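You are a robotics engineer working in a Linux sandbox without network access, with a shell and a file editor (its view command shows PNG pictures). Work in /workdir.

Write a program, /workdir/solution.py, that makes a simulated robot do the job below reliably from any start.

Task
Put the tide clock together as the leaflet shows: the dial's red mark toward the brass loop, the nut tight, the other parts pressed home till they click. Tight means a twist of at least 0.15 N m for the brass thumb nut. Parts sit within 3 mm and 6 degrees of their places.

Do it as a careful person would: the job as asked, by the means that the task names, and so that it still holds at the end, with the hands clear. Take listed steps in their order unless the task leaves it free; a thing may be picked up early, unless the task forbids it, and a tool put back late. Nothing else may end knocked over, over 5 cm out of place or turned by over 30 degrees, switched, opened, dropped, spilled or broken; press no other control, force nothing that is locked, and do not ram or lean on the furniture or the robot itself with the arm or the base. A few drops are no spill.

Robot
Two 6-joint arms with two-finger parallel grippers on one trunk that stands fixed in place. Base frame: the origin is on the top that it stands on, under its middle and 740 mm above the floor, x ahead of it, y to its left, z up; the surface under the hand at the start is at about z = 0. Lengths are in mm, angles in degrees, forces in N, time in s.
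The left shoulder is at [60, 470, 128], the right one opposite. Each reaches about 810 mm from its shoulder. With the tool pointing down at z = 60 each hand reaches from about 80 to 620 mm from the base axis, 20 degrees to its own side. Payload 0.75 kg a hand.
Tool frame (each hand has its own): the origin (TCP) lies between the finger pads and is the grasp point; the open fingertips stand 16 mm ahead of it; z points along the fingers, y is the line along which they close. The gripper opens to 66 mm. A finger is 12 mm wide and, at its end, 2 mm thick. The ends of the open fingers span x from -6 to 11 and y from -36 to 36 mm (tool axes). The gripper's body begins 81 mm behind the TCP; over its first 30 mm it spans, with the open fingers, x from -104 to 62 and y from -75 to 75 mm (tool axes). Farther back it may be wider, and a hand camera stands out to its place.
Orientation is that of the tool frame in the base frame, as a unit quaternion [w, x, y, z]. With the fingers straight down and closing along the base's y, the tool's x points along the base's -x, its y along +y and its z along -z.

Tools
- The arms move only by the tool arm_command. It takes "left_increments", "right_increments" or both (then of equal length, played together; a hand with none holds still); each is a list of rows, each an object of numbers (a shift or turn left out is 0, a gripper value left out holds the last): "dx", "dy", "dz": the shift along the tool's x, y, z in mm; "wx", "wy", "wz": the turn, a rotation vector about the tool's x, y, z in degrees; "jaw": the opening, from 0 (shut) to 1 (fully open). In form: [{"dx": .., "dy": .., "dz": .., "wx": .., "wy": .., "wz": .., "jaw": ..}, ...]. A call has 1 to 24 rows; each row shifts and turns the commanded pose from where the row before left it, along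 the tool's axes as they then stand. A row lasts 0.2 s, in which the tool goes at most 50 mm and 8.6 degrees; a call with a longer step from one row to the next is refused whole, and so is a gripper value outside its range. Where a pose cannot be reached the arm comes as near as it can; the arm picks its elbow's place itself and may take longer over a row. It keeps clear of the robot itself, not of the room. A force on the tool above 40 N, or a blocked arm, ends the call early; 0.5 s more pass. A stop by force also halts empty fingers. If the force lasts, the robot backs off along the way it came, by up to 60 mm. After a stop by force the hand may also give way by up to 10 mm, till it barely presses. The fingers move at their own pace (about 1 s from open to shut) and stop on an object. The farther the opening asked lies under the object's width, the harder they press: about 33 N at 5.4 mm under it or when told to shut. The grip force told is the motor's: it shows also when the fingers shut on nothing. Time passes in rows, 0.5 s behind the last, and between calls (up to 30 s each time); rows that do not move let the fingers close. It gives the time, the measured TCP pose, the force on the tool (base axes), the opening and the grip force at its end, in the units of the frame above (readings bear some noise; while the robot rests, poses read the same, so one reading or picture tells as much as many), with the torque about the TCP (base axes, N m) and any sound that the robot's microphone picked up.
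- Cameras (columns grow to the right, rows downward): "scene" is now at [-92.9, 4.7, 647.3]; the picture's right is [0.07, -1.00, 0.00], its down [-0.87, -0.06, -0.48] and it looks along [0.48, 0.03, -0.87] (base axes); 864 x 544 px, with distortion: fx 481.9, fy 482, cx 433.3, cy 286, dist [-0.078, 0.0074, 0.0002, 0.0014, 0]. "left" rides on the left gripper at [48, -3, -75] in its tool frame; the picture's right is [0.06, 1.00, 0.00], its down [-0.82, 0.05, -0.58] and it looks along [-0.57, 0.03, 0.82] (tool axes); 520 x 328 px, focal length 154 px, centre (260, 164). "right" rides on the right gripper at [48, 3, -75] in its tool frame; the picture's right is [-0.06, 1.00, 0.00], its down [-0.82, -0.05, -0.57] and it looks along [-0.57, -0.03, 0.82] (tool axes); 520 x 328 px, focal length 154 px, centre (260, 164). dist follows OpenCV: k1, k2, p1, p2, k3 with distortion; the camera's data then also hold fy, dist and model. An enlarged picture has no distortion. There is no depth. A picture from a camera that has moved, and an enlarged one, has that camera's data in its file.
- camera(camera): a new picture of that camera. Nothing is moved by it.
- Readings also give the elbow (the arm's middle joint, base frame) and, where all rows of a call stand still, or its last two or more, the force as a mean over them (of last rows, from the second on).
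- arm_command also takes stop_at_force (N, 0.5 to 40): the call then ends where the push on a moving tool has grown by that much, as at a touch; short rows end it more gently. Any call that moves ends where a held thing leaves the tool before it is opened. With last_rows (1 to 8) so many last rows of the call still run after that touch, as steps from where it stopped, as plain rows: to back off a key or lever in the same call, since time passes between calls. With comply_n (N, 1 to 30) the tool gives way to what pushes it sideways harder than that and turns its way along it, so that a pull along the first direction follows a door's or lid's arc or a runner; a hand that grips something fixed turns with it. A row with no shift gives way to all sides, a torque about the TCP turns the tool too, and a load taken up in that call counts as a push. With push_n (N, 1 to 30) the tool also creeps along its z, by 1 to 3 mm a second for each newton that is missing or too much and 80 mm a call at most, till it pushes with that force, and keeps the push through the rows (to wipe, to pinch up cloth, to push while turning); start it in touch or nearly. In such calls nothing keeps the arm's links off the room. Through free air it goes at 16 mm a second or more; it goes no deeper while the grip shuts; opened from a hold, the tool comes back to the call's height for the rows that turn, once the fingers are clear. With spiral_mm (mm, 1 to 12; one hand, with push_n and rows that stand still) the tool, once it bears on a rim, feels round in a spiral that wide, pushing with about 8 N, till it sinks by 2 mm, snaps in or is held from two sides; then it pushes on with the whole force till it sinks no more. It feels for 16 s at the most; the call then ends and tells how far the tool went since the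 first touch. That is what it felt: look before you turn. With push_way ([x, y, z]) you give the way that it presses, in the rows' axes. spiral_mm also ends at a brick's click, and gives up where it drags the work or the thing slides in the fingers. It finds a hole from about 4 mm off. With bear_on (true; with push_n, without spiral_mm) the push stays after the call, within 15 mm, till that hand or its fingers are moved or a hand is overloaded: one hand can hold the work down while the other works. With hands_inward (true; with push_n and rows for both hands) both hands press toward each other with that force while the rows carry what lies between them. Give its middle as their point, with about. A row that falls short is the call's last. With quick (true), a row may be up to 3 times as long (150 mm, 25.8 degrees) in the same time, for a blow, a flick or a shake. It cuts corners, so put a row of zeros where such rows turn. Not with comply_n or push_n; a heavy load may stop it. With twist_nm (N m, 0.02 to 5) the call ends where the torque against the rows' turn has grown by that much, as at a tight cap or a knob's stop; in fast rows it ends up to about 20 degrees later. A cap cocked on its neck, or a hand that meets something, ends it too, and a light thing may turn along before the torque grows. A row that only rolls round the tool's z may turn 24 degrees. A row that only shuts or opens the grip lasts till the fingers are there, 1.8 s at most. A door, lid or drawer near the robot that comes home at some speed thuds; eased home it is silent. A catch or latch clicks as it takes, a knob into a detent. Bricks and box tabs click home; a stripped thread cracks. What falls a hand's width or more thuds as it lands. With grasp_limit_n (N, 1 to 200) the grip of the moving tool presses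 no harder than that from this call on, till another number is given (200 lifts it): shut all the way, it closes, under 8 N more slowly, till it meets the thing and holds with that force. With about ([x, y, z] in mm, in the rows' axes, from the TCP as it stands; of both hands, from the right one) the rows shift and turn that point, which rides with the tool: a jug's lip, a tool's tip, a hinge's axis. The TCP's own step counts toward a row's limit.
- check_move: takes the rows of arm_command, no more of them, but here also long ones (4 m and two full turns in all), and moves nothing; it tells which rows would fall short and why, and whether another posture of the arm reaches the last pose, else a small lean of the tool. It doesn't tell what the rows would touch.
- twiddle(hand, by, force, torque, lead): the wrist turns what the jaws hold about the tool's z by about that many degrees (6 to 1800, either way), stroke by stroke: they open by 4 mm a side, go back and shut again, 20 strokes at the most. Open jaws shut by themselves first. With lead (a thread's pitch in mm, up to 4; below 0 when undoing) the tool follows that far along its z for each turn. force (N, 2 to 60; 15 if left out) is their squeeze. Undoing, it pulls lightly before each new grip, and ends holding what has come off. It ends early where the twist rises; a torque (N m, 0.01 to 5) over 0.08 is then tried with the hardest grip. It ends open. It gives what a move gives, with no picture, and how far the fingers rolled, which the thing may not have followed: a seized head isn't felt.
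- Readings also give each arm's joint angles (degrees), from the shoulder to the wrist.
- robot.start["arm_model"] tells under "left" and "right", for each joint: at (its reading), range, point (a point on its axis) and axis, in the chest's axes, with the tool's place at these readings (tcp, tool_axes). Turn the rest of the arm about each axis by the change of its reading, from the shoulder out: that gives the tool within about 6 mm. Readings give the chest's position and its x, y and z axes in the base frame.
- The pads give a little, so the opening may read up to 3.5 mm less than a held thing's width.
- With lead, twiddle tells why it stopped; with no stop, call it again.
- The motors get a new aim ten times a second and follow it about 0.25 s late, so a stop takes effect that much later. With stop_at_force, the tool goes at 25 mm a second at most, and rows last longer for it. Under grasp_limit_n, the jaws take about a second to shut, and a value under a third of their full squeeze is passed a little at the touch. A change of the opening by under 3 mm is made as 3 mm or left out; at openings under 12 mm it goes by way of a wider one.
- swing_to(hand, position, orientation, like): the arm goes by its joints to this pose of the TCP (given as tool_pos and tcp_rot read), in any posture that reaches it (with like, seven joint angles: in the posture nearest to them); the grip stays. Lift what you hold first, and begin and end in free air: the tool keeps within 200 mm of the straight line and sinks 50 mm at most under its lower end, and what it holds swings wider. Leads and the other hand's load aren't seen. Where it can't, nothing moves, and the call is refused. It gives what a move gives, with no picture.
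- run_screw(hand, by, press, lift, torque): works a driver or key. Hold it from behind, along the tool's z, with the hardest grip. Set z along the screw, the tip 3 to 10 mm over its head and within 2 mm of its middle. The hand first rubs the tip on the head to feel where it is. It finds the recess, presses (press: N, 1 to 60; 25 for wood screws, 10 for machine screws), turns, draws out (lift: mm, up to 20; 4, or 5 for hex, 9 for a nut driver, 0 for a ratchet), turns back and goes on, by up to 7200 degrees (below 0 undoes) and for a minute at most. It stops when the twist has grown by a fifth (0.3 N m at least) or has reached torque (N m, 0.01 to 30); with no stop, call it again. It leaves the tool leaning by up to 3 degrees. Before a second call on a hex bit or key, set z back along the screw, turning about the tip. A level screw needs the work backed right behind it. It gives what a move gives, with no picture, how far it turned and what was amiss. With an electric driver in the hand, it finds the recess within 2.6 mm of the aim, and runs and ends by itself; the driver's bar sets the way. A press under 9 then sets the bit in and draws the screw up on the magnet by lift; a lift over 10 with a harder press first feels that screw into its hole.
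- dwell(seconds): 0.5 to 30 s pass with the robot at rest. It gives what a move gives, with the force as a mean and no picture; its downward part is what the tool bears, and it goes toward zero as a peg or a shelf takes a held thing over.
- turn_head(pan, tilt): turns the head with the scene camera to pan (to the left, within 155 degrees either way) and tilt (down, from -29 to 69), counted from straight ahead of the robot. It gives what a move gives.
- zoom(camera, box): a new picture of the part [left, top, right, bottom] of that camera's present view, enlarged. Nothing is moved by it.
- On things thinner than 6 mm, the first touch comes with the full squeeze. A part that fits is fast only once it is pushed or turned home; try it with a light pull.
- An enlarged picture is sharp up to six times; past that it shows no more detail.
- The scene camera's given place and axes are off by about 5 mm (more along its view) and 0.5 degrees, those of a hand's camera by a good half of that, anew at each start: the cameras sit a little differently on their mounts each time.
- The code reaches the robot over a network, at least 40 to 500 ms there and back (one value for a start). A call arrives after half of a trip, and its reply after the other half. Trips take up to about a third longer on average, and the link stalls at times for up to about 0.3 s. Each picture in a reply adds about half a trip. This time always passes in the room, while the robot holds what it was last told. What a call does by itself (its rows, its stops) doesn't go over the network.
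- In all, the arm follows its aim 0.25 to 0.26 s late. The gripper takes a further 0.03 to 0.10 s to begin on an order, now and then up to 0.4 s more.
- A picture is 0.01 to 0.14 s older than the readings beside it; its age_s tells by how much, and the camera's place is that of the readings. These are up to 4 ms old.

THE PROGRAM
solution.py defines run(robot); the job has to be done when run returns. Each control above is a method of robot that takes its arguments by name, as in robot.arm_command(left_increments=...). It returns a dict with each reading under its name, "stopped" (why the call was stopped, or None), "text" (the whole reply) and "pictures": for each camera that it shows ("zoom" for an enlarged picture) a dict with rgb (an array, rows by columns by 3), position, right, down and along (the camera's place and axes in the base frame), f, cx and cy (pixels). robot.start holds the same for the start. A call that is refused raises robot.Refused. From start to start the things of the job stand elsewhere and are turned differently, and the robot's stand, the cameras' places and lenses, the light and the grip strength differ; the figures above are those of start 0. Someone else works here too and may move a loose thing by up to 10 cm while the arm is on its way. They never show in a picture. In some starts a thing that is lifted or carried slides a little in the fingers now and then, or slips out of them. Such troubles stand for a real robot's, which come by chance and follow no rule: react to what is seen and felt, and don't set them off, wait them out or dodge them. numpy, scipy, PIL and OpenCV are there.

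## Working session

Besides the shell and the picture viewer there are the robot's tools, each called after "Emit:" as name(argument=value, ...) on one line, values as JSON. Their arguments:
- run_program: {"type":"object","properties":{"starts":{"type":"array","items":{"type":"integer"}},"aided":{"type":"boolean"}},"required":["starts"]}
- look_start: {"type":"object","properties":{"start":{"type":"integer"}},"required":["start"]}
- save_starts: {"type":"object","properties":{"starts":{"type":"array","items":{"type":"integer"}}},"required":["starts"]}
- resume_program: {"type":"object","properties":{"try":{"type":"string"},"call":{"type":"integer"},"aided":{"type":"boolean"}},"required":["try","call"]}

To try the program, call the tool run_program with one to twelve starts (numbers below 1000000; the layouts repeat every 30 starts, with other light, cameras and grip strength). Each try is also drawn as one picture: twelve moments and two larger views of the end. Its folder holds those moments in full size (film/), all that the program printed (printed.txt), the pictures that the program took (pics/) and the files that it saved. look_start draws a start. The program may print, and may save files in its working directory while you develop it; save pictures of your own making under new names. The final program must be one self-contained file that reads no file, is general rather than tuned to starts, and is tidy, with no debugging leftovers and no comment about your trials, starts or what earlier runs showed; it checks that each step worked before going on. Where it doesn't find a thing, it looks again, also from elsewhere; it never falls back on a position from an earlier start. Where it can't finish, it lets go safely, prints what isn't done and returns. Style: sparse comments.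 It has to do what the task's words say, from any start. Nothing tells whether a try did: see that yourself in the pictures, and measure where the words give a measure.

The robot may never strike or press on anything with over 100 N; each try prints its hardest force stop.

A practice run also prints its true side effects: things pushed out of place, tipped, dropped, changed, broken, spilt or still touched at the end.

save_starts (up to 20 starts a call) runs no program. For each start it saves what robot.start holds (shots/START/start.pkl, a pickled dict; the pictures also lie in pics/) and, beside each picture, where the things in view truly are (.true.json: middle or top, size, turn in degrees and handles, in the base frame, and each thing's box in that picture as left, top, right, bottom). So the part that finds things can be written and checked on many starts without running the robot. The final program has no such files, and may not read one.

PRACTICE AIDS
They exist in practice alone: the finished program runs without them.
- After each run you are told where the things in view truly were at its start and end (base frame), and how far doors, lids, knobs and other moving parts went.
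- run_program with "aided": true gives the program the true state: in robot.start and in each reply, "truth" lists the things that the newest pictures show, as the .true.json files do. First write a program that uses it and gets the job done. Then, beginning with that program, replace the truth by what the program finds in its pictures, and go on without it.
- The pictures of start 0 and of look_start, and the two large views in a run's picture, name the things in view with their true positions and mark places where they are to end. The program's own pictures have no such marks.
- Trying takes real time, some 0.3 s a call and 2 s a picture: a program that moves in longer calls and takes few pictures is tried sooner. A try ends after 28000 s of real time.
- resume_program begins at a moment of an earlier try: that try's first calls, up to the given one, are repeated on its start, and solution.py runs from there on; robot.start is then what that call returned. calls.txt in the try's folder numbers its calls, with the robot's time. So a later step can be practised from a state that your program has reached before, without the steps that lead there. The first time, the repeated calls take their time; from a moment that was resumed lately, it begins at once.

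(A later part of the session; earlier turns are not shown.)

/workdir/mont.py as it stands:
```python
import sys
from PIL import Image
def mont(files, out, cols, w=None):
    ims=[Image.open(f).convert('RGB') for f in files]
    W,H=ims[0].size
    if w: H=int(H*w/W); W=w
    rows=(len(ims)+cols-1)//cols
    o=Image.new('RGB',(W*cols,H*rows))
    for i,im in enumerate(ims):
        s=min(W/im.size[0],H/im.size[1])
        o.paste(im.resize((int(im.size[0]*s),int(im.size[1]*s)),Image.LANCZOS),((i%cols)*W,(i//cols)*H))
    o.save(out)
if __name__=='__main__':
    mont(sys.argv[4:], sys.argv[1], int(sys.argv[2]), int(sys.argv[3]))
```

View /workdir/runs/004_start0/pics/004_zoom.png

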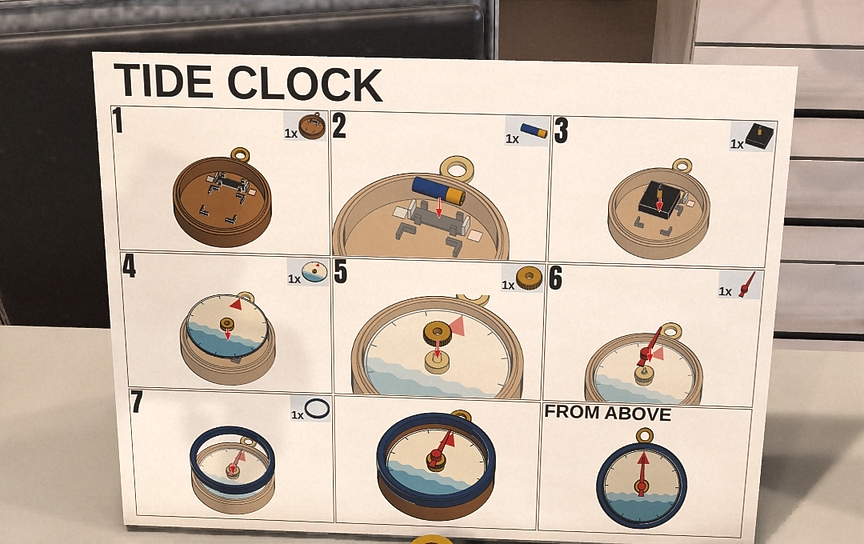

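View /workdir/v/a.png

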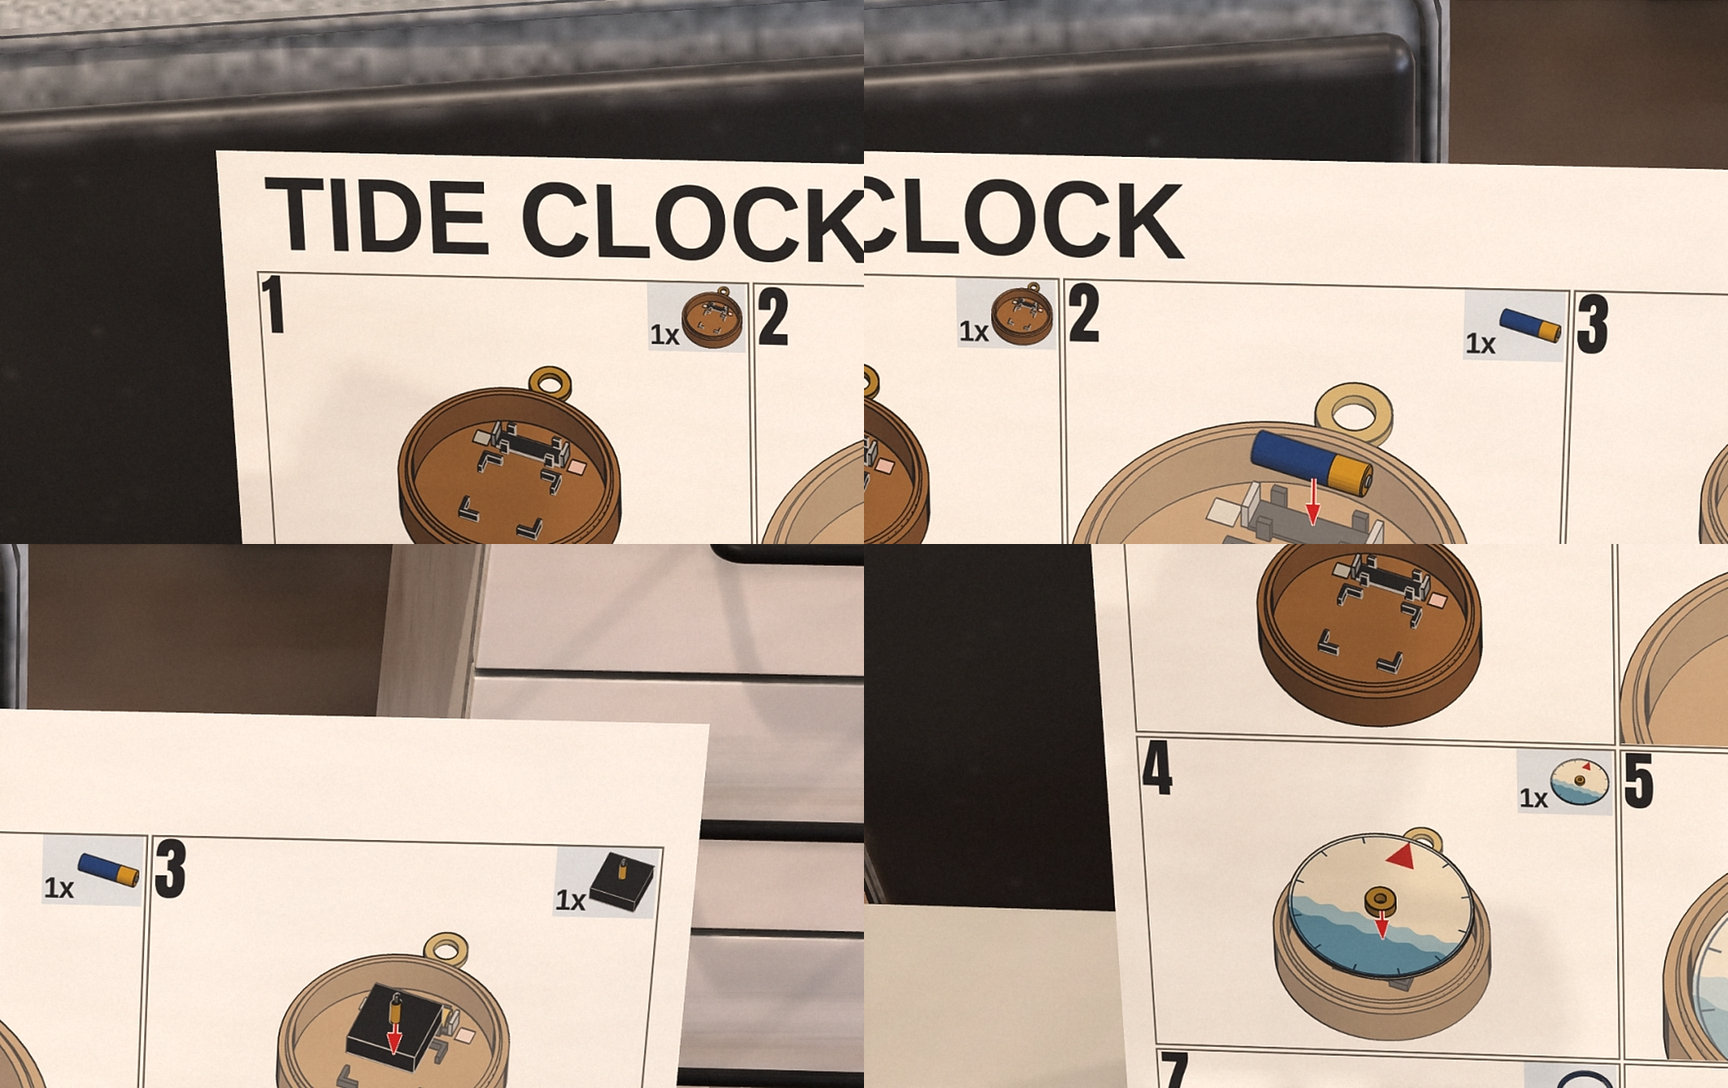

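View /workdir/v/b.png

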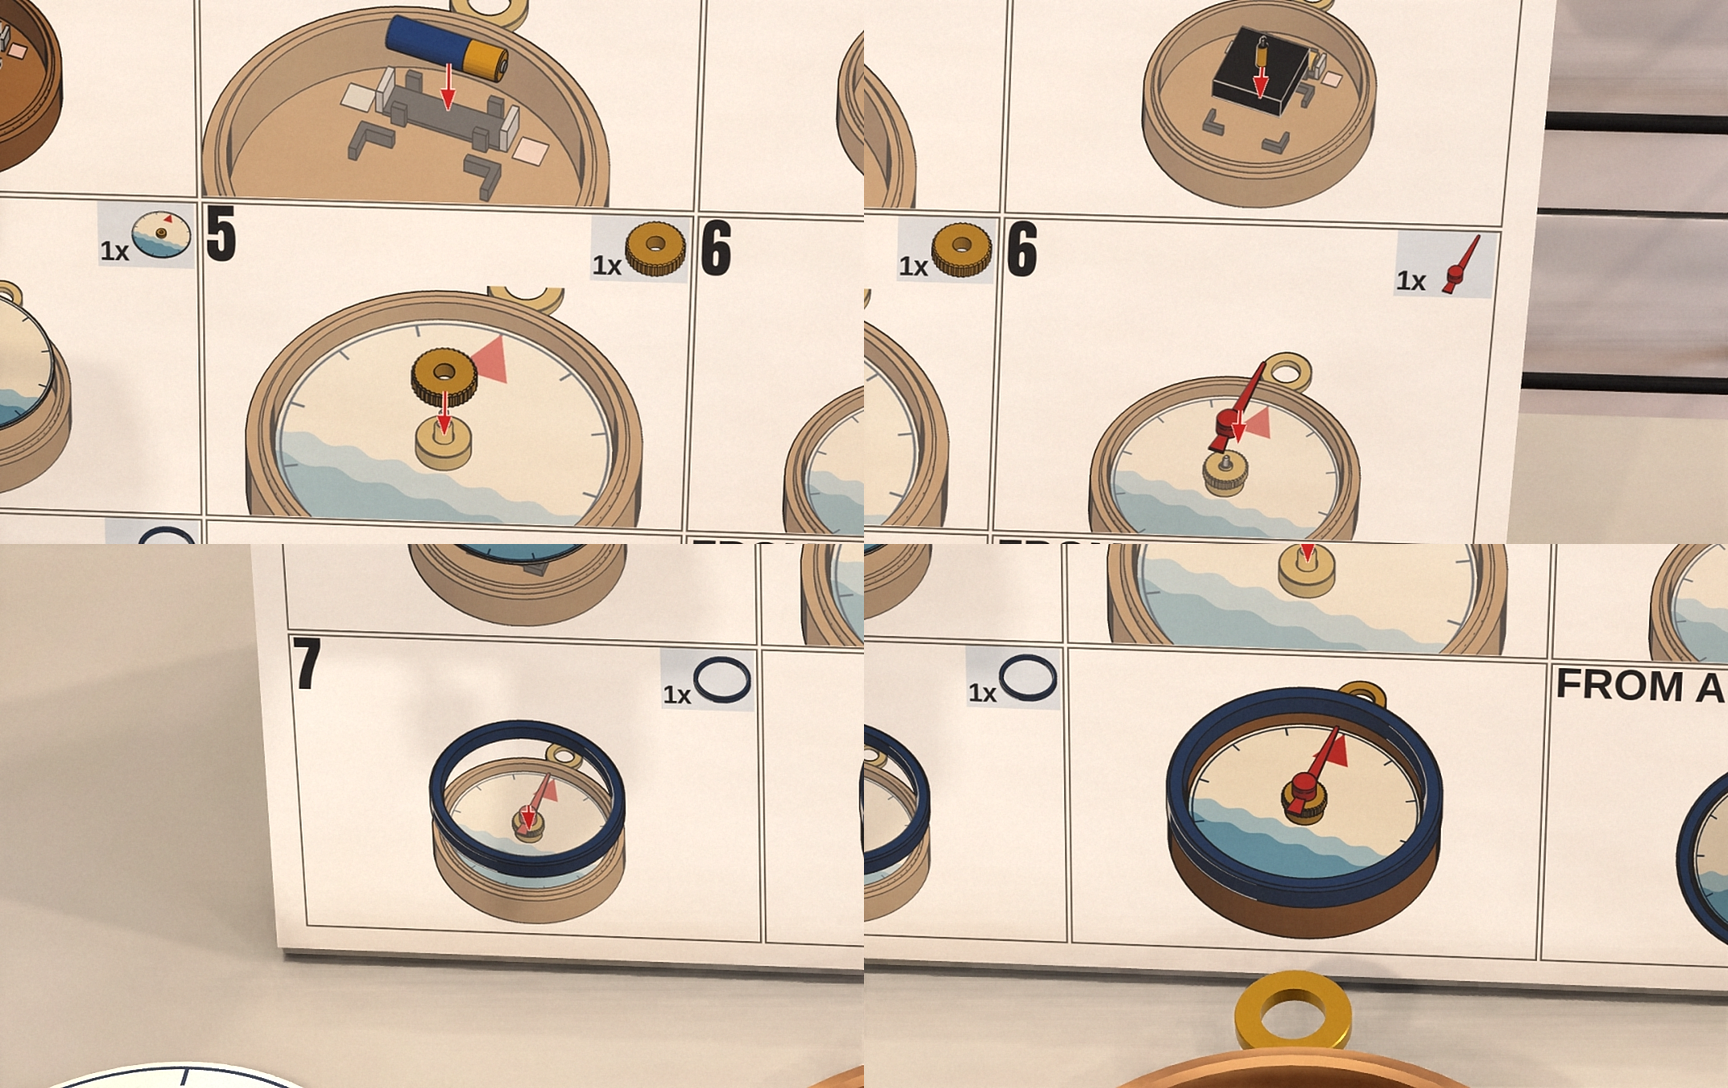

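```bash
cd /workdir/runs/004_start0/pics; python3 ../../../mont.py /workdir/v/a.png 2 864 014_*.png 015_*.png 016_*.png 017_*.png;  python3 ../../../mont.py /workdir/v/b.png 2 864 018_*.png 019_*.png 021_*.png 022_*.png
```

```text
(no output)
```

View /workdir/v/a.png

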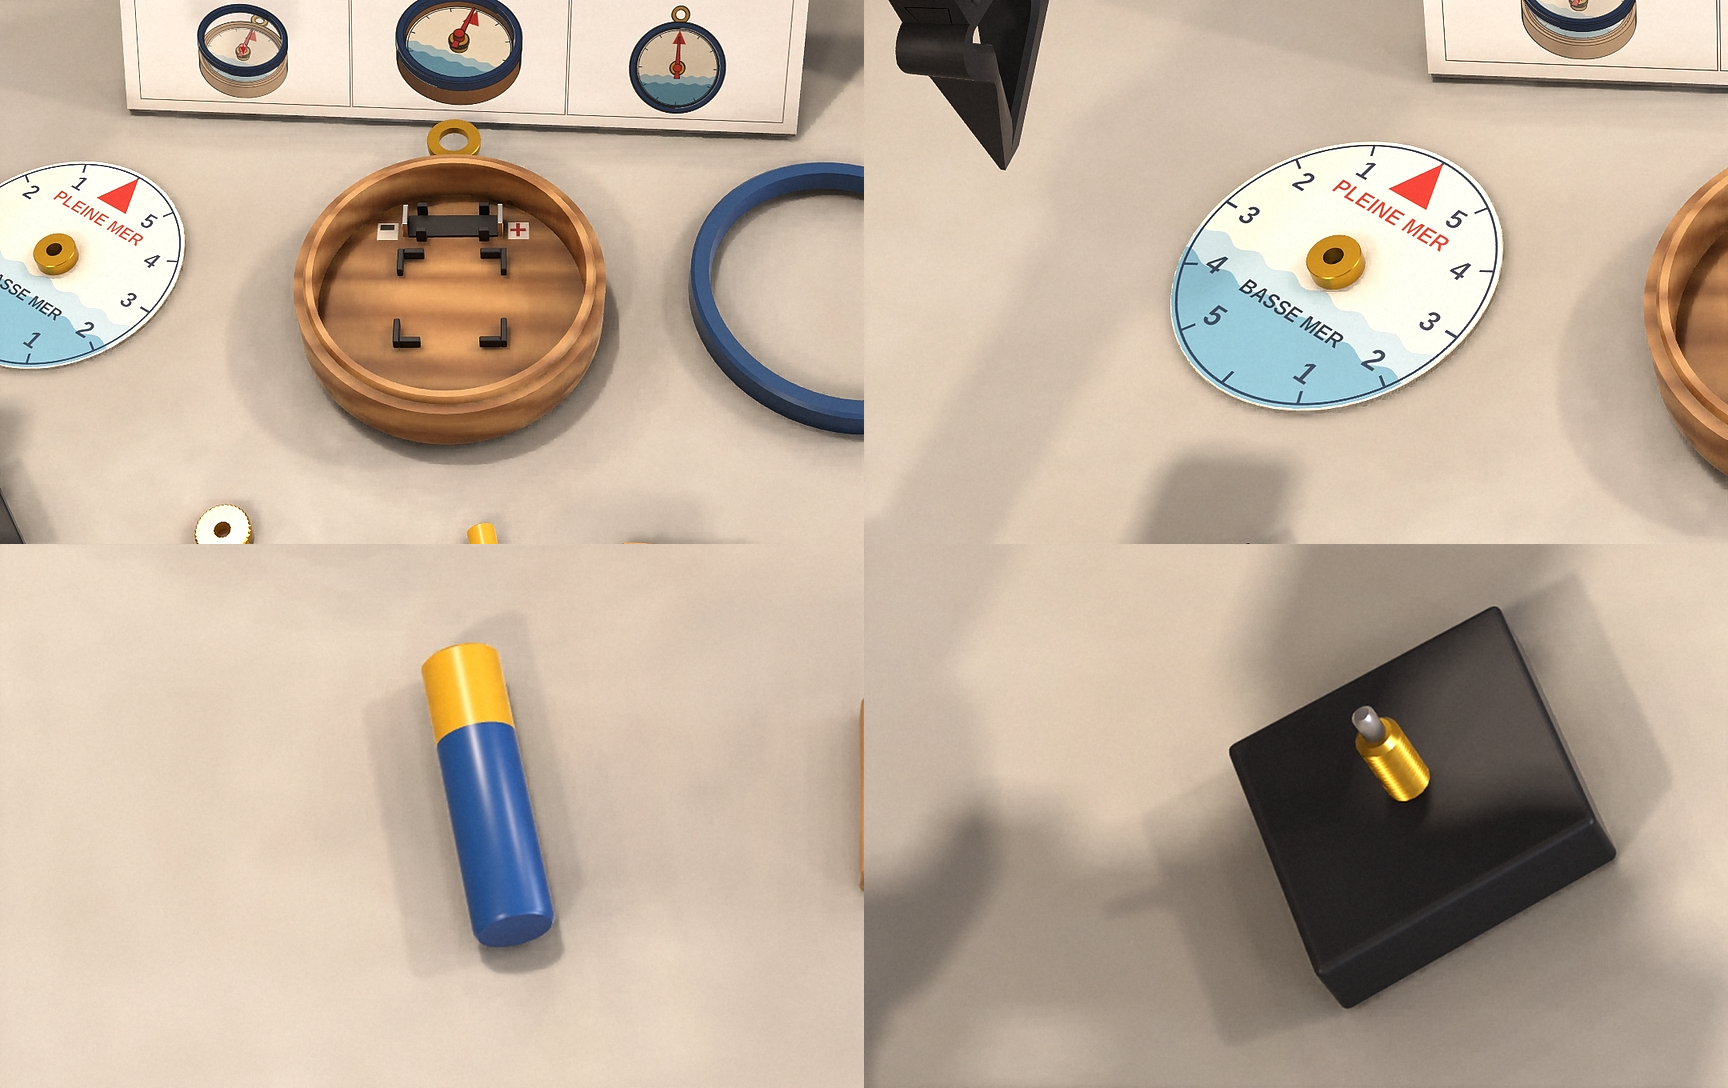

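View /workdir/v/b.png

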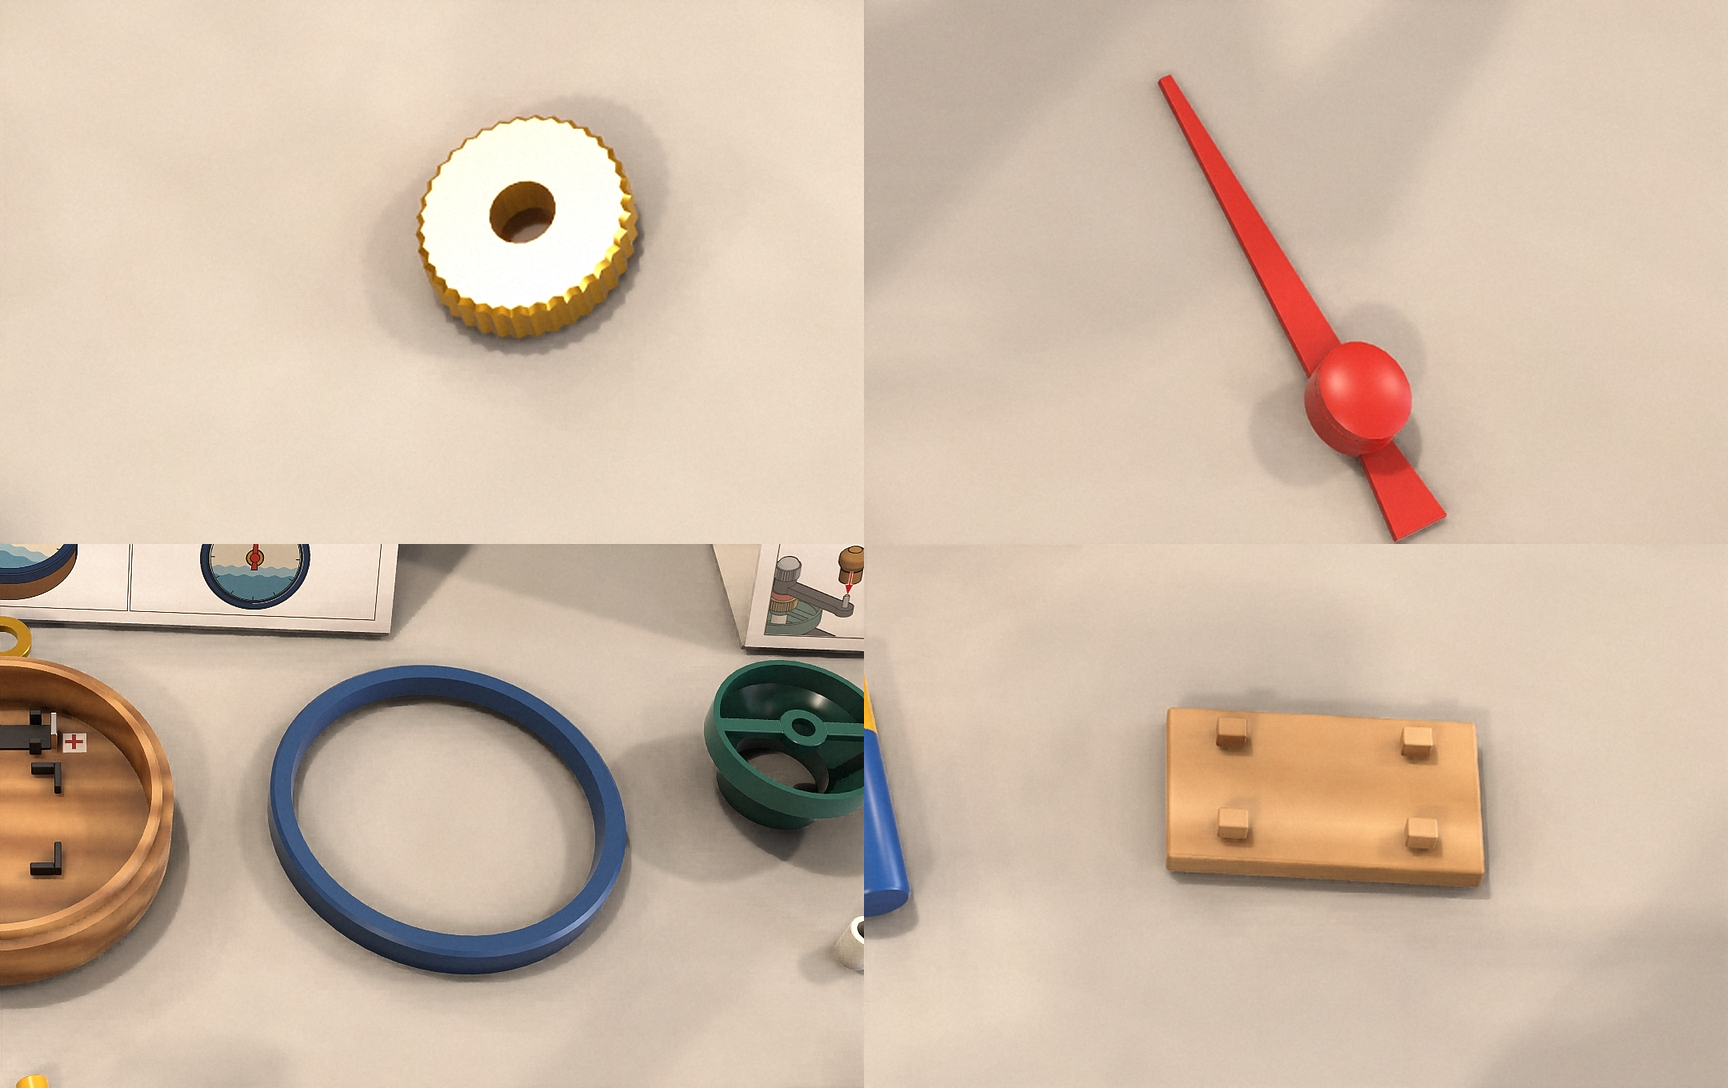

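View /workdir/runs/004_start0/film.png

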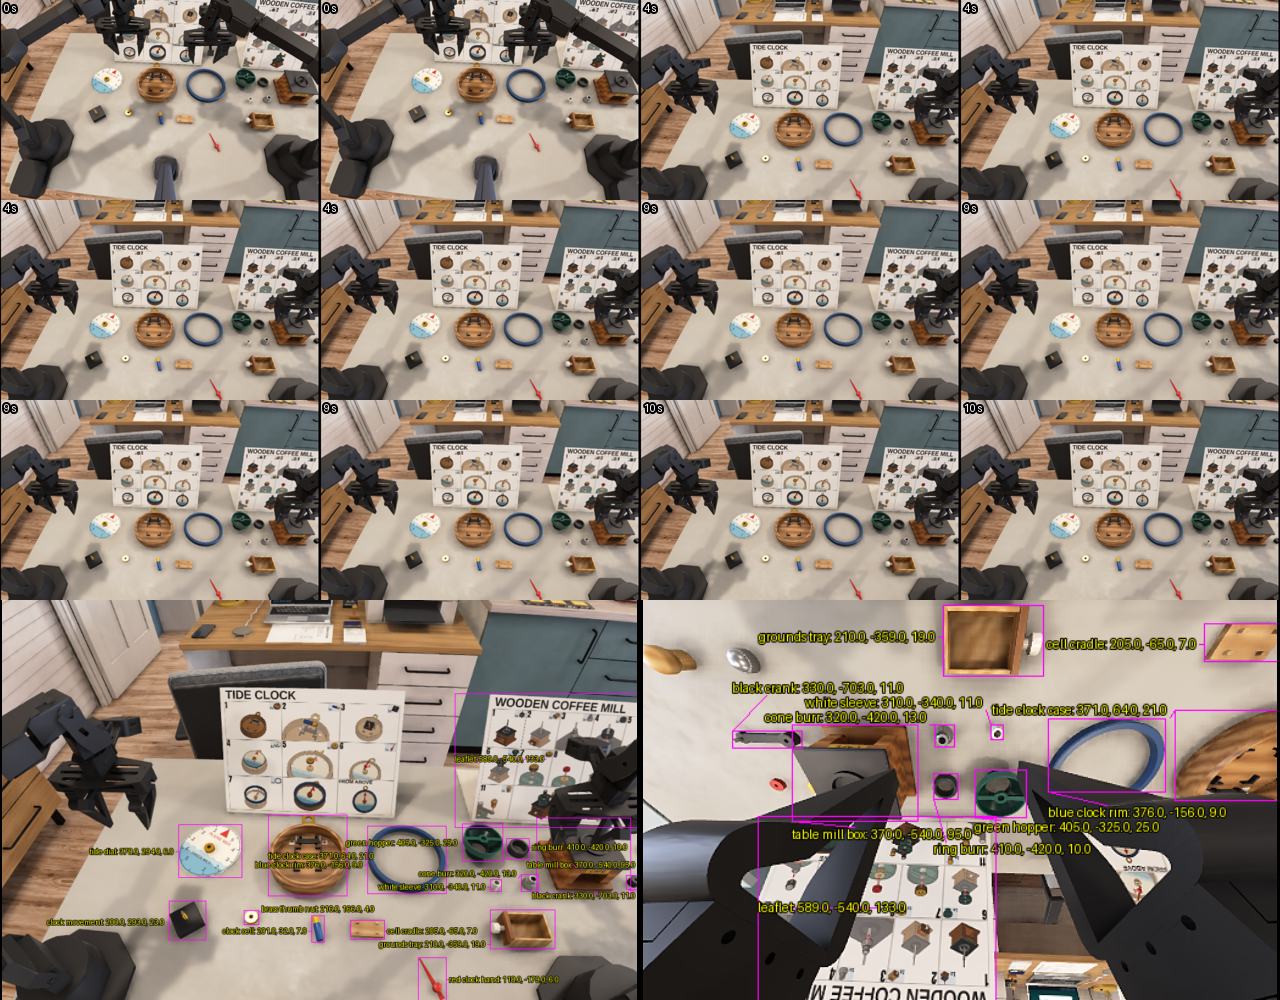

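```bash
cd /workdir; python3 - <<'EOF'
import json,pickle
names=['tide clock case','tide dial','clock cell','clock movement','brass thumb nut','red clock hand','blue clock rim','cell cradle','leaflet']
print(names)
for s in range(20):
    T={}
    for c in ['scene','left','right']:
        for t in json.load(open(f'shots/{s}/pics/000_{c}.true.json'))['things']:
            T.setdefault(t['name'],t)
    d=pickle.load(open(f'shots/{s}/start.pkl','rb'))
    print(s,' | '.join(('%4d %4d %2d %4d'%(*T[n]['centre'],T[n]['yaw']) if n in T else ' '*17) for n in names), d['pictures']['scene']['position'], d['pictures']['scene']['f'], d['pictures']['left']['f'])
    if s<3: print({n:T[n]['size'] for n in names})
EOF
python3 mont.py v/a.png 3 640 shots/{2,3,4,5,6,7,8,9,10}/pics/000_scene.png;python3 mont.py v/b.png 3 640 shots/{11,12,13,14,15,16,17,18,19}/pics/000_scene.png
```

```text
['tide clock case', 'tide dial', 'clock cell', 'clock movement', 'brass thumb nut', 'red clock hand', 'blue clock rim', 'cell cradle', 'leaflet']
0  371   64 21  -87 |  378  294  6 -119 |  201   32  7   15 |  200  293 23   37 |  216  166  4   -1 |  118 -179  6  -65 |  376 -156  9  -80 |  205  -65  7  -90 |  589   70 133  -90 [-92.9   4.7 647.3] 481.9 153.5
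{'tide clock case': [170.0, 200.0, 41.0], 'tide dial': [146.0, 146.0, 12.0], 'clock cell': [50.0, 14.0, 14.0], 'clock movement': [54.0, 54.0, 47.0], 'brass thumb nut': [28.0, 28.0, 8.0], 'red clock hand': [15.0, 78.0, 12.0], 'blue clock rim': [172.0, 172.0, 18.0], 'cell cradle': [64.0, 32.0, 14.0], 'leaflet': [420.0, 193.0, 265.0]}
1  397   29 21  -84 |  421  236  6  -87 |  212   41  7  -95 |  204  126 23 -161 |   82  247  4   74 |  161 -167  6  -77 |  397 -216  9  -86 |  255 -115  7  -90 |  626   49 133  -88 [-86.5   7.4 654.5] 505.9 153.5
{'tide clock case': [170.0, 200.0, 41.0], 'tide dial': [146.0, 146.0, 12.0], 'clock cell': [50.0, 14.0, 14.0], 'clock movement': [54.0, 54.0, 47.0], 'brass thumb nut': [28.0, 28.0, 8.0], 'red clock hand': [15.0, 78.0, 12.0], 'blue clock rim': [172.0, 172.0, 18.0], 'cell cradle': [64.0, 32.0, 14.0], 'leaflet': [420.0, 193.0, 265.0]}
2  382  108 21   65 |  505  340  6  -77 |  180  126  7  -14 |  181   -7 23  127 |  144  243  4    0 |  171 -200  6  -89 |  396 -141  9  -88 |  255 -115  7  -90 |  635  -15 133  -90 [-8.540e+01 -5.000e-01  6.553e+02] 471.5 153.5
{'tide clock case': [170.0, 200.0, 41.0], 'tide dial': [146.0, 146.0, 12.0], 'clock cell': [50.0, 14.0, 14.0], 'clock movement': [54.0, 54.0, 47.0], 'brass thumb nut': [28.0, 28.0, 8.0], 'red clock hand': [15.0, 78.0, 12.0], 'blue clock rim': [172.0, 172.0, 18.0], 'cell cradle': [64.0, 32.0, 14.0], 'leaflet': [420.0, 193.0, 265.0]}
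3  348   89 21  -81 |  380  390  6   22 |  119  189  7 -149 |  286  242 23 -140 |   99   -3  4  -82 |  148 -189  6   86 |  341 -163  9  -84 |  205  -65  7  -90 |  589   70 133  -90 [-102.9   17.1  640.8] 451.3 153.5
4  343  142 21 -105 |  261  505  6  -48 |  276  358  7  -88 |  350  347 23  108 |  111  271  4  174 |  118   32  6  166 |  343 -116  9   89 |                   |  589 -490 133  -90 [-93.1  34.9 656.3] 481.1 153.5
5  334   37 21  -80 |  267  319  6    2 |  197 -196  7   18 |  146   48 23 -110 |   46  143  4   74 |  121 -144  6  -37 |  353 -208  9  -88 |  205 -115  7  -90 |  575  104 133  -86 [-96.3  -0.8 644.1] 414.4 153.5
6  402   28 21  -91 |  338  226  6  -95 |  194 -143  7   37 |  229   -8 23  111 |  134  253  4   28 |  236 -240  6  150 |  402 -194  9  -95 |  255 -115  7  -90 |  639   20 133  -90 [-89.6   9.1 651.1] 497.5 153.5
7  361   85 21  -94 |  335  306  6 -140 |  158   34  7 -124 |  131  199 23 -166 |   81  105  4  -92 |   66  -83  6   98 |  374 -148  9  -87 |  205  -65  7  -90 |  589   70 133  -90 [-95.3   4.6 645.1] 476.1 153.5
8  335  166 21 -102 |  386  442  6  -75 |  150  229  7  -49 |  230  402 23 -126 |   35  288  4 -162 |  100  153  6  -78 |  335  -96  9  -86 |                   |  589 -490 133  -90 [-97.8  38.  653.2] 413.8 153.5
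9  373  153 21  -16 |  373  387  6   62 |  162   47  7 -109 |  157  256 23  138 |  228   74  4  -28 |  128  -46  6   53 |  403 -111  9 -172 |  255  -15  7  -90 |  622  112 133  -90 [-89.5  11.9 651.8] 476.5 153.5
10  412   14 21  -95 |  389  299  6 -155 |  211  -35  7  105 |  235   68 23  -44 |  229  187  4  -53 |  253 -208  6   96 |  403 -197  9  -87 |  255 -115  7  -90 |  639   20 133  -90 [-87.1  10.  654.1] 462.0 153.5
11  406   24 21  -87 |  431  212  6  -95 |  179   33  7  171 |  275  302 23 -132 |  165  156  4   67 |  158 -192  6  -58 |  415 -202  9  -83 |  255 -115  7  -90 |  630  -13 133  -91 [-82.5  -5.4 659.1] 490.2 153.5
12  390   23 21  -91 |  440  243  6  176 |  108 -168  7  -60 |  142  172 23   93 |  279  269  4  -31 |  148  -24  6 -112 |  399 -199  9 -113 |  255 -115  7  -90 |  639   20 133  -90 [-84.6   5.3 656.4] 451.4 153.5
13  348  100 21  -93 |  300  341  6 -114 |  219 -199  7   80 |  115  320 23  103 |  155   41  4    9 |  155  195  6  -59 |  344 -154  9  -90 |  205  -65  7  -90 |  566   49 133  -90 [-99.1  24.2 645.7] 461.2 153.5
14  407   18 21  -91 |  348  351  6   18 |  314  162  7    3 |  234  -23 23  -94 |  177  352  4    6 |  149 -219  6  104 |  416 -184  9  -86 |  255 -115  7  -90 |  626   34 133  -91 [-93.   12.2 648.2] 507.1 153.5
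15  345   91 21  -94 |  358  368  6  135 |  169   19  7  108 |   88  313 23  -86 |  134  114  4  -27 |  102  -54  6   40 |  369 -135  9   10 |  205  -65  7  -90 |  589   70 133  -90 [-96.3  16.2 645.9] 440.9 153.5
16  400   37 21  179 |  313  339  6 -117 |  116 -181  7  130 |  244  119 23   21 |  173  185  4   58 |  183    7  6  121 |  384 -188  9  -91 |  255 -115  7  -90 |  618  -14 133  -88 [-92.9   7.  647.6] 516.0 153.5
17  406   38 21  -94 |  430  244  6  -92 |  183  -93  7  -50 |  267  246 23  129 |  257   96  4   66 |  180 -190  6  176 |  403 -176  9  171 |  255 -115  7  -90 |  631   10 133  -88 [-89.2   7.1 651.3] 410.2 153.5
18  368   81 21  -94 |  420  270  6  -90 |  197  -95  7  174 |  192  171 23  -82 |  444  386  4  -18 |  137   38  6  141 |  394 -115  9  -89 |  255  -65  7  -90 |  622   92 133  -93 [-93.   15.  648.7] 513.8 153.5
19  413   11 21  -90 |  334  196  6 -172 |  220  -47  7  -58 |  252   31 23   15 |  316  345  4  -49 |  106  -34  6   60 |  416 -189  9  -89 |  255 -115  7  -90 |  639   20 133  -90 [-98.2  21.1 645.6] 443.0 153.5
```

View /workdir/v/a.png

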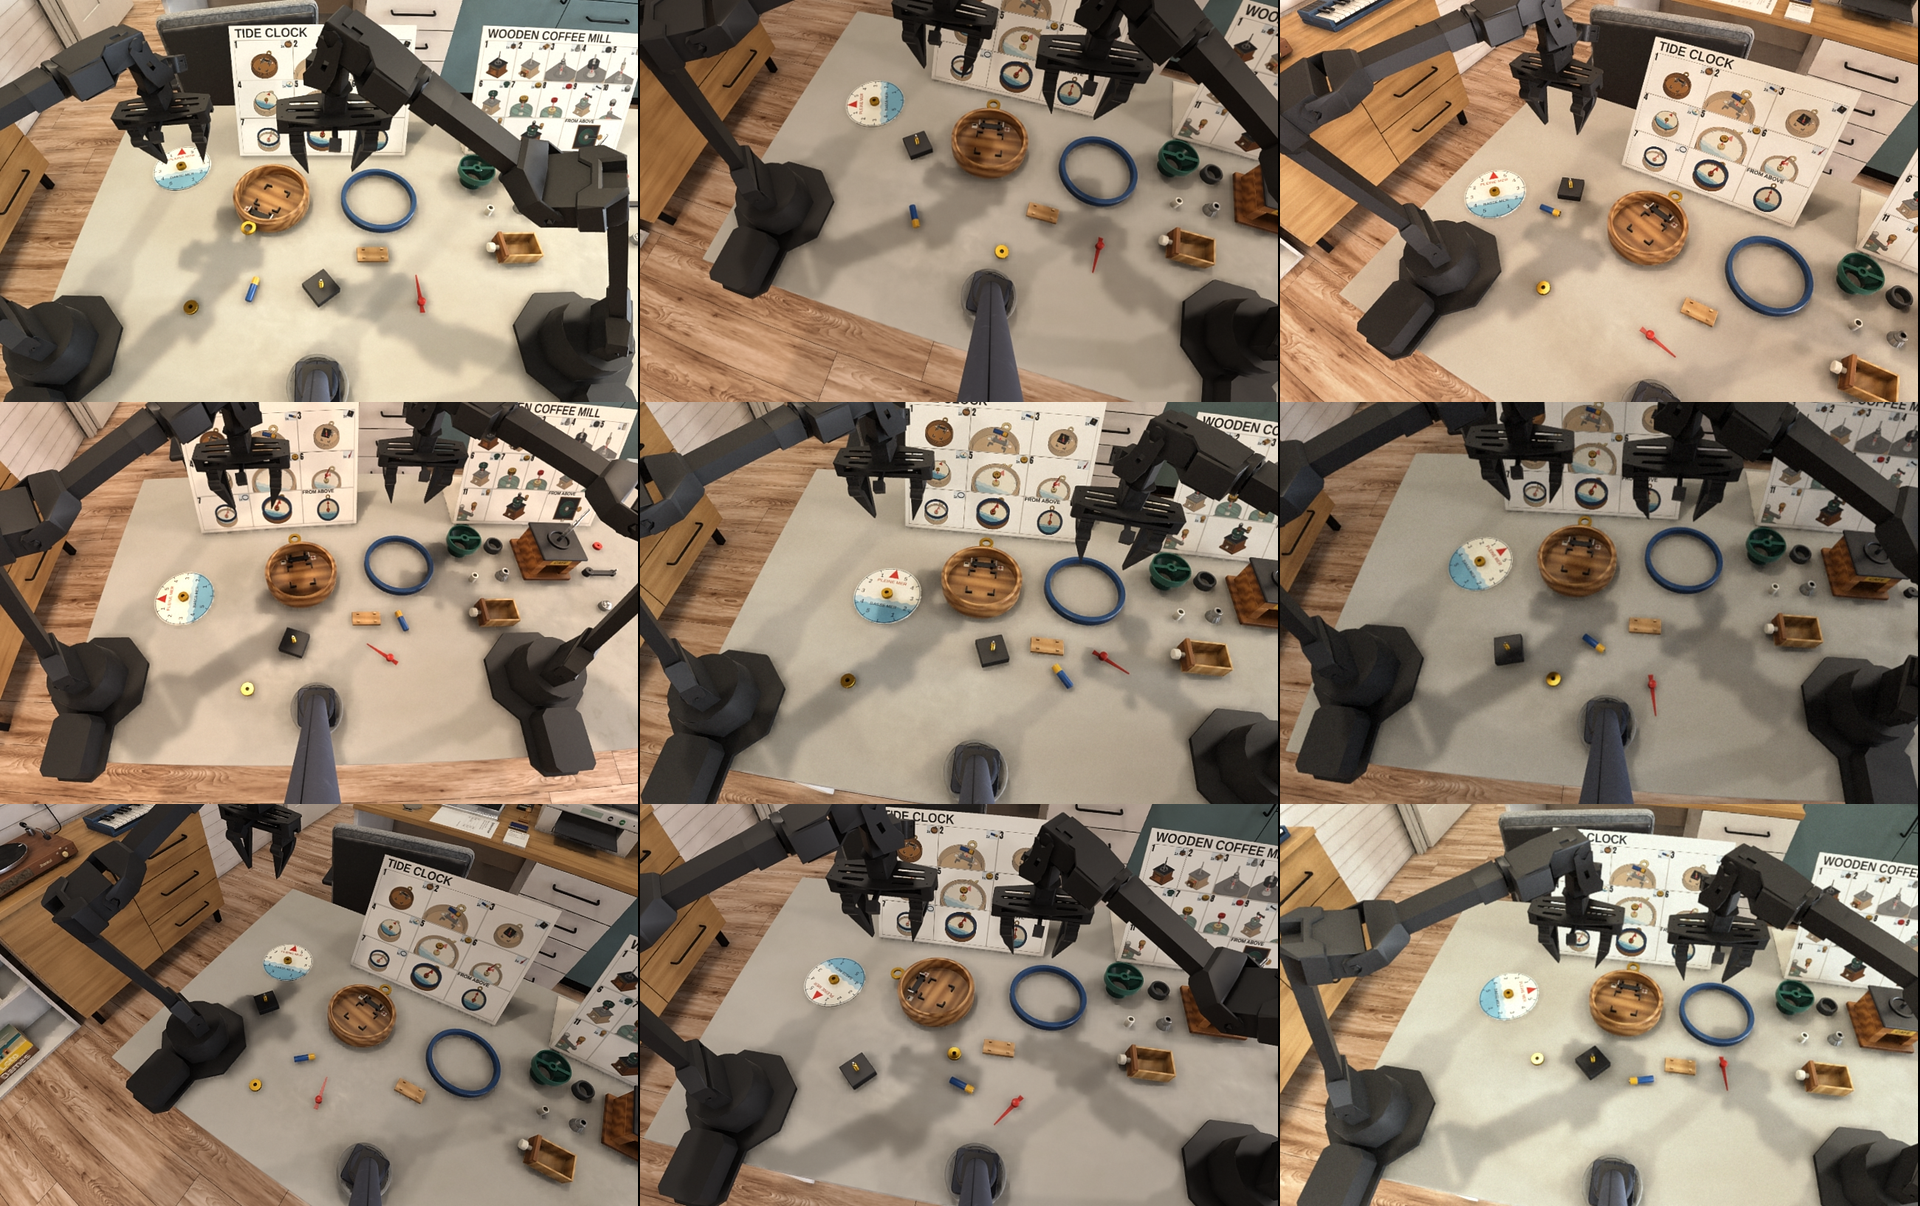

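View /workdir/v/b.png

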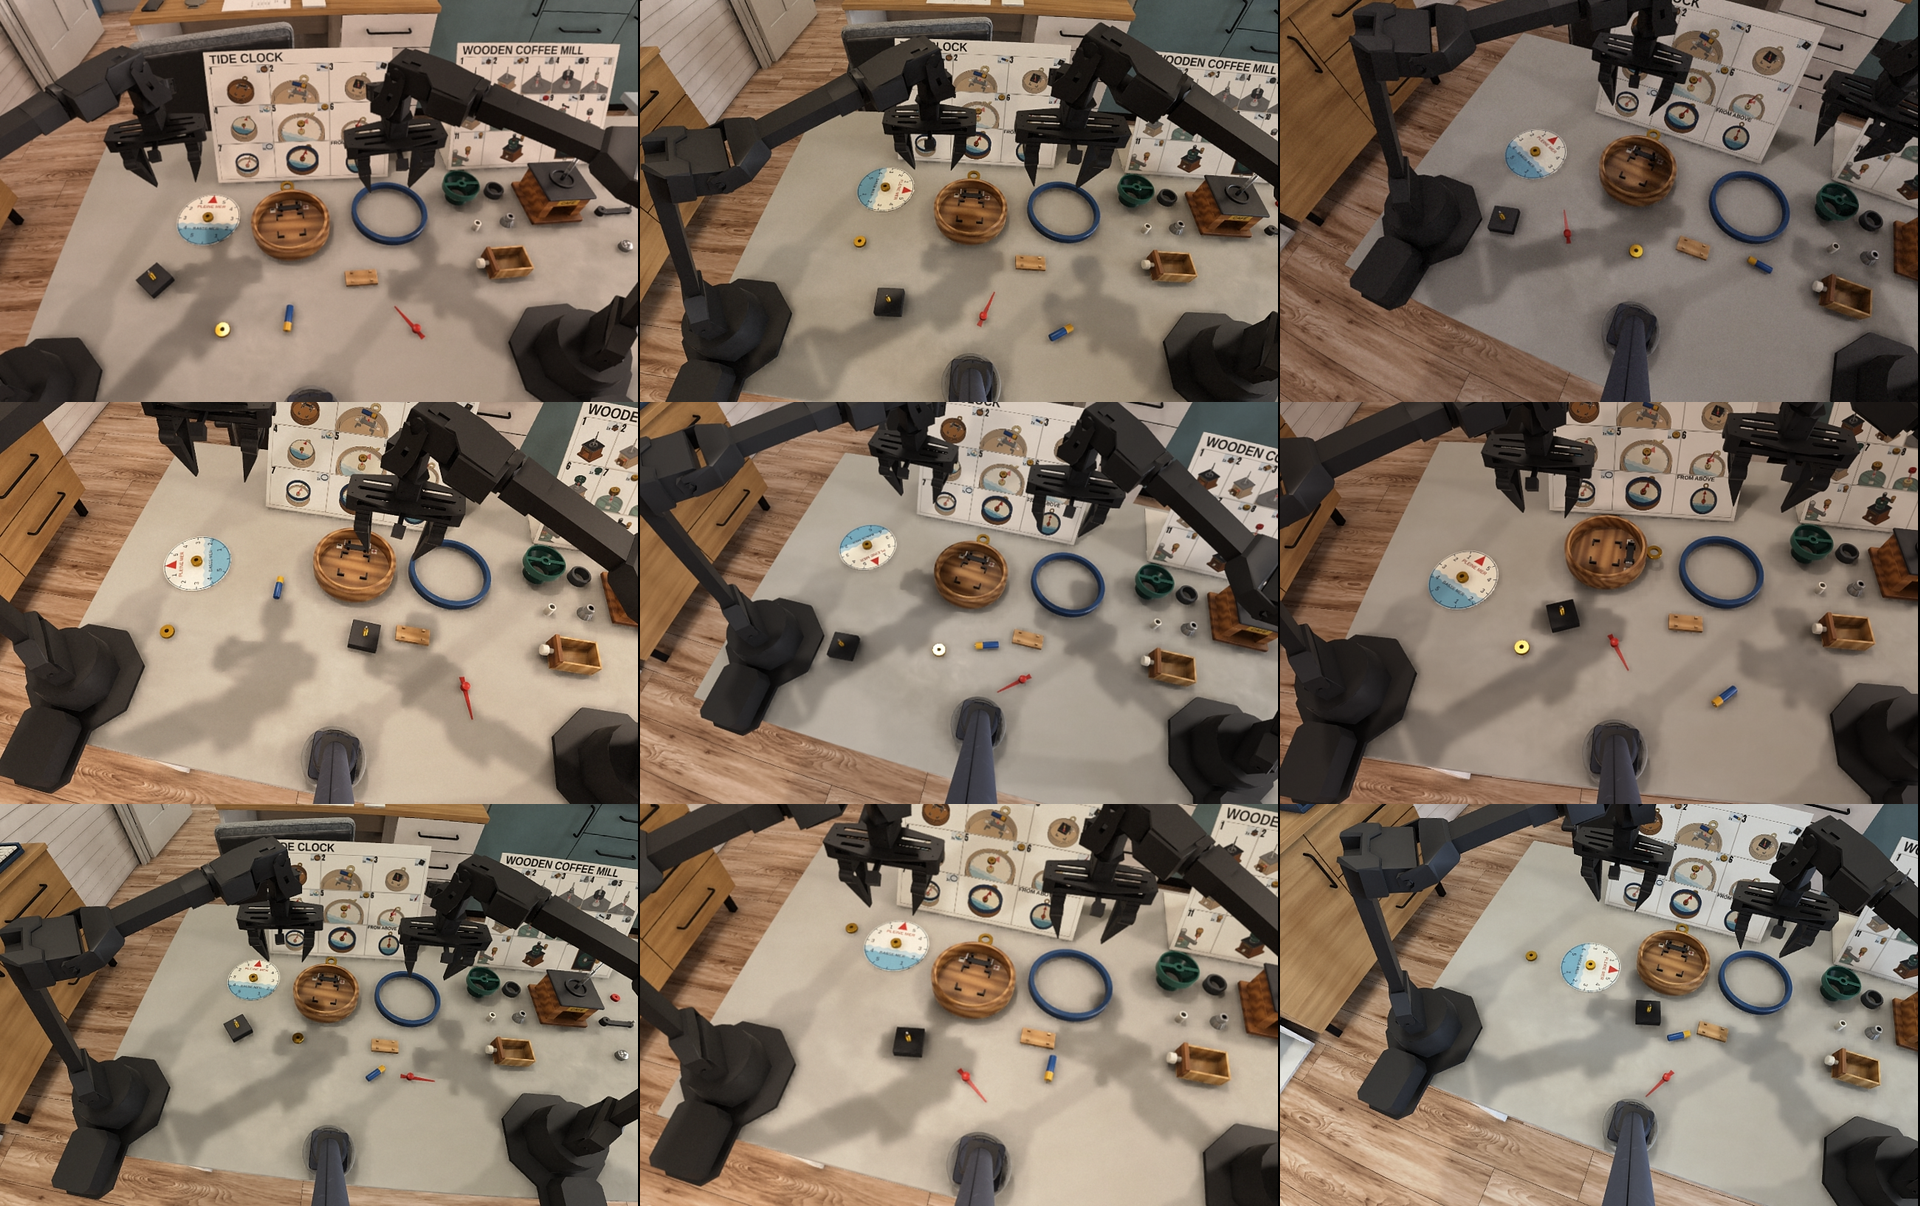

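```bash
cd /workdir
cat > lib0.py <<'EOF'
import numpy as np, pickle
from scipy.spatial.transform import Rotation as Ro
def qR(q): return Ro.from_quat([q[1],q[2],q[3],q[0]]).as_matrix()
def down(yaw):
    return Ro.from_euler('z',yaw,degrees=True).as_matrix()@np.diag([-1.,1,-1])
LOG=[]
class Arm:
    def __init__(s,robot,side):
        s.r=robot; s.side=side; s.last=robot.start
        s.p,s.R=s.read()
    def read(s):
        return np.array(s.last[s.side+'_tool_pos'],float), qR(s.last[s.side+'_tcp_rot'])
    def rows(s,p,R,step=30,turn=8,jaw=None):
        rv=Ro.from_matrix(s.R.T@R).as_rotvec()
        d=np.array(p,float)-s.p
        n=max(1,int(np.ceil(max(np.linalg.norm(d)/step,np.degrees(np.linalg.norm(rv))/turn))))
        out=[]
        for i in range(n):
            l=s.R.T@(d/n); w=np.degrees(rv/n)
            row=dict(dx=l[0],dy=l[1],dz=l[2],wx=w[0],wy=w[1],wz=w[2])
            if jaw is not None: row['jaw']=jaw
            out.append({k:float(v) for k,v in row.items()})
            s.R=s.R@Ro.from_rotvec(rv/n).as_matrix()
        s.p=np.array(p,float)
        return out
    def send(s,rows,**kw):
        for i in range(0,len(rows),24):
            s.last=s.r.arm_command(**{s.side+'_increments':rows[i:i+24]},**kw)
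            if s.last['stopped']: print('STOP',s.last['stopped']); break
        return s.last
    def go(s,p,R,step=30,turn=8,jaw=None,still=1,**kw):
        s.send(s.rows(p,R,step,turn,jaw)+[dict(dx=0)]*still,**kw)
        s.show()
    def show(s,tag=''):
        p,R=s.read()
        print(tag,s.side,'t',s.last['time_s'],'cmd',s.p.round(1),'err',(p-s.p).round(1),np.degrees(Ro.from_matrix(R@s.R.T).as_rotvec()).round(1),'F',s.last[s.side+'_force'],'T',s.last[s.side+'_ft_torque'],'w',s.last[s.side+'_grip_width'],s.last[s.side+'_grasp_force'],'q',s.last[s.side+'_joint angles'])
def keep(tag,reply,arm=None):
    d=dict(tag=tag,pic=list(reply['pictures'].values())[0])
    if arm is not None: d['read']={k:v for k,v in arm.last.items() if k not in('pictures','text')}; d['side']=arm.side
    LOG.append(d); return d['pic']
def dump(robot):
    pickle.dump(dict(log=LOG,start=robot.start),open('log.pkl','wb'))
def truth(r):
    T={}
    for t in r['truth']: T.setdefault(t['name'],t)
    return T
EOF
cat > e1.py <<'EOF'
def run(robot):
    T=truth(robot.start)
    c=np.array(T['tide clock case']['centre'])
    L=Arm(robot,'left'); Rr=Arm(robot,'right')
    Rr.go([250,-250,250],down(0))
    L.go([c[0],c[1],150],down(0))
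    for k in range(2):
        L.send([dict(dx=0)]*3); L.show('zero')
    for ax in range(3):
        for d in [1,1,1,1,1,1,-1,-1,-1,-1,-1,-1,-1,-1]:
            p=L.p.copy(); p[ax]+=d
            L.go(p,L.R,still=0)
    for dx,dy,z,yaw in [(0,0,150,0),(0,0,100,0),(0,0,70,0),(40,0,70,0),(0,0,100,60),(0,0,100,-60),(0,0,100,-130),(0,0,100,-180)]:
        if yaw==-130: L.go([c[0]+dx,c[1]+dy,z],down(-100))
        L.go([c[0]+dx,c[1]+dy,z],down(yaw))
        r=robot.camera(camera='left'); print(r.keys()); keep('full',r,L)
        keep('z2',robot.zoom(camera='left',box=[130,10,390,174]),L)
        keep('scene',robot.zoom(camera='scene',box=[270,60,590,290]),L)
    for j in [1,0.5,0.2,0]:
        L.go(L.p,L.R,jaw=j,still=3)
        keep('jaw',robot.camera(camera='left'),L)
    dump(robot)
EOF
cat lib0.py e1.py > solution.py
```

```text
(no output)
```

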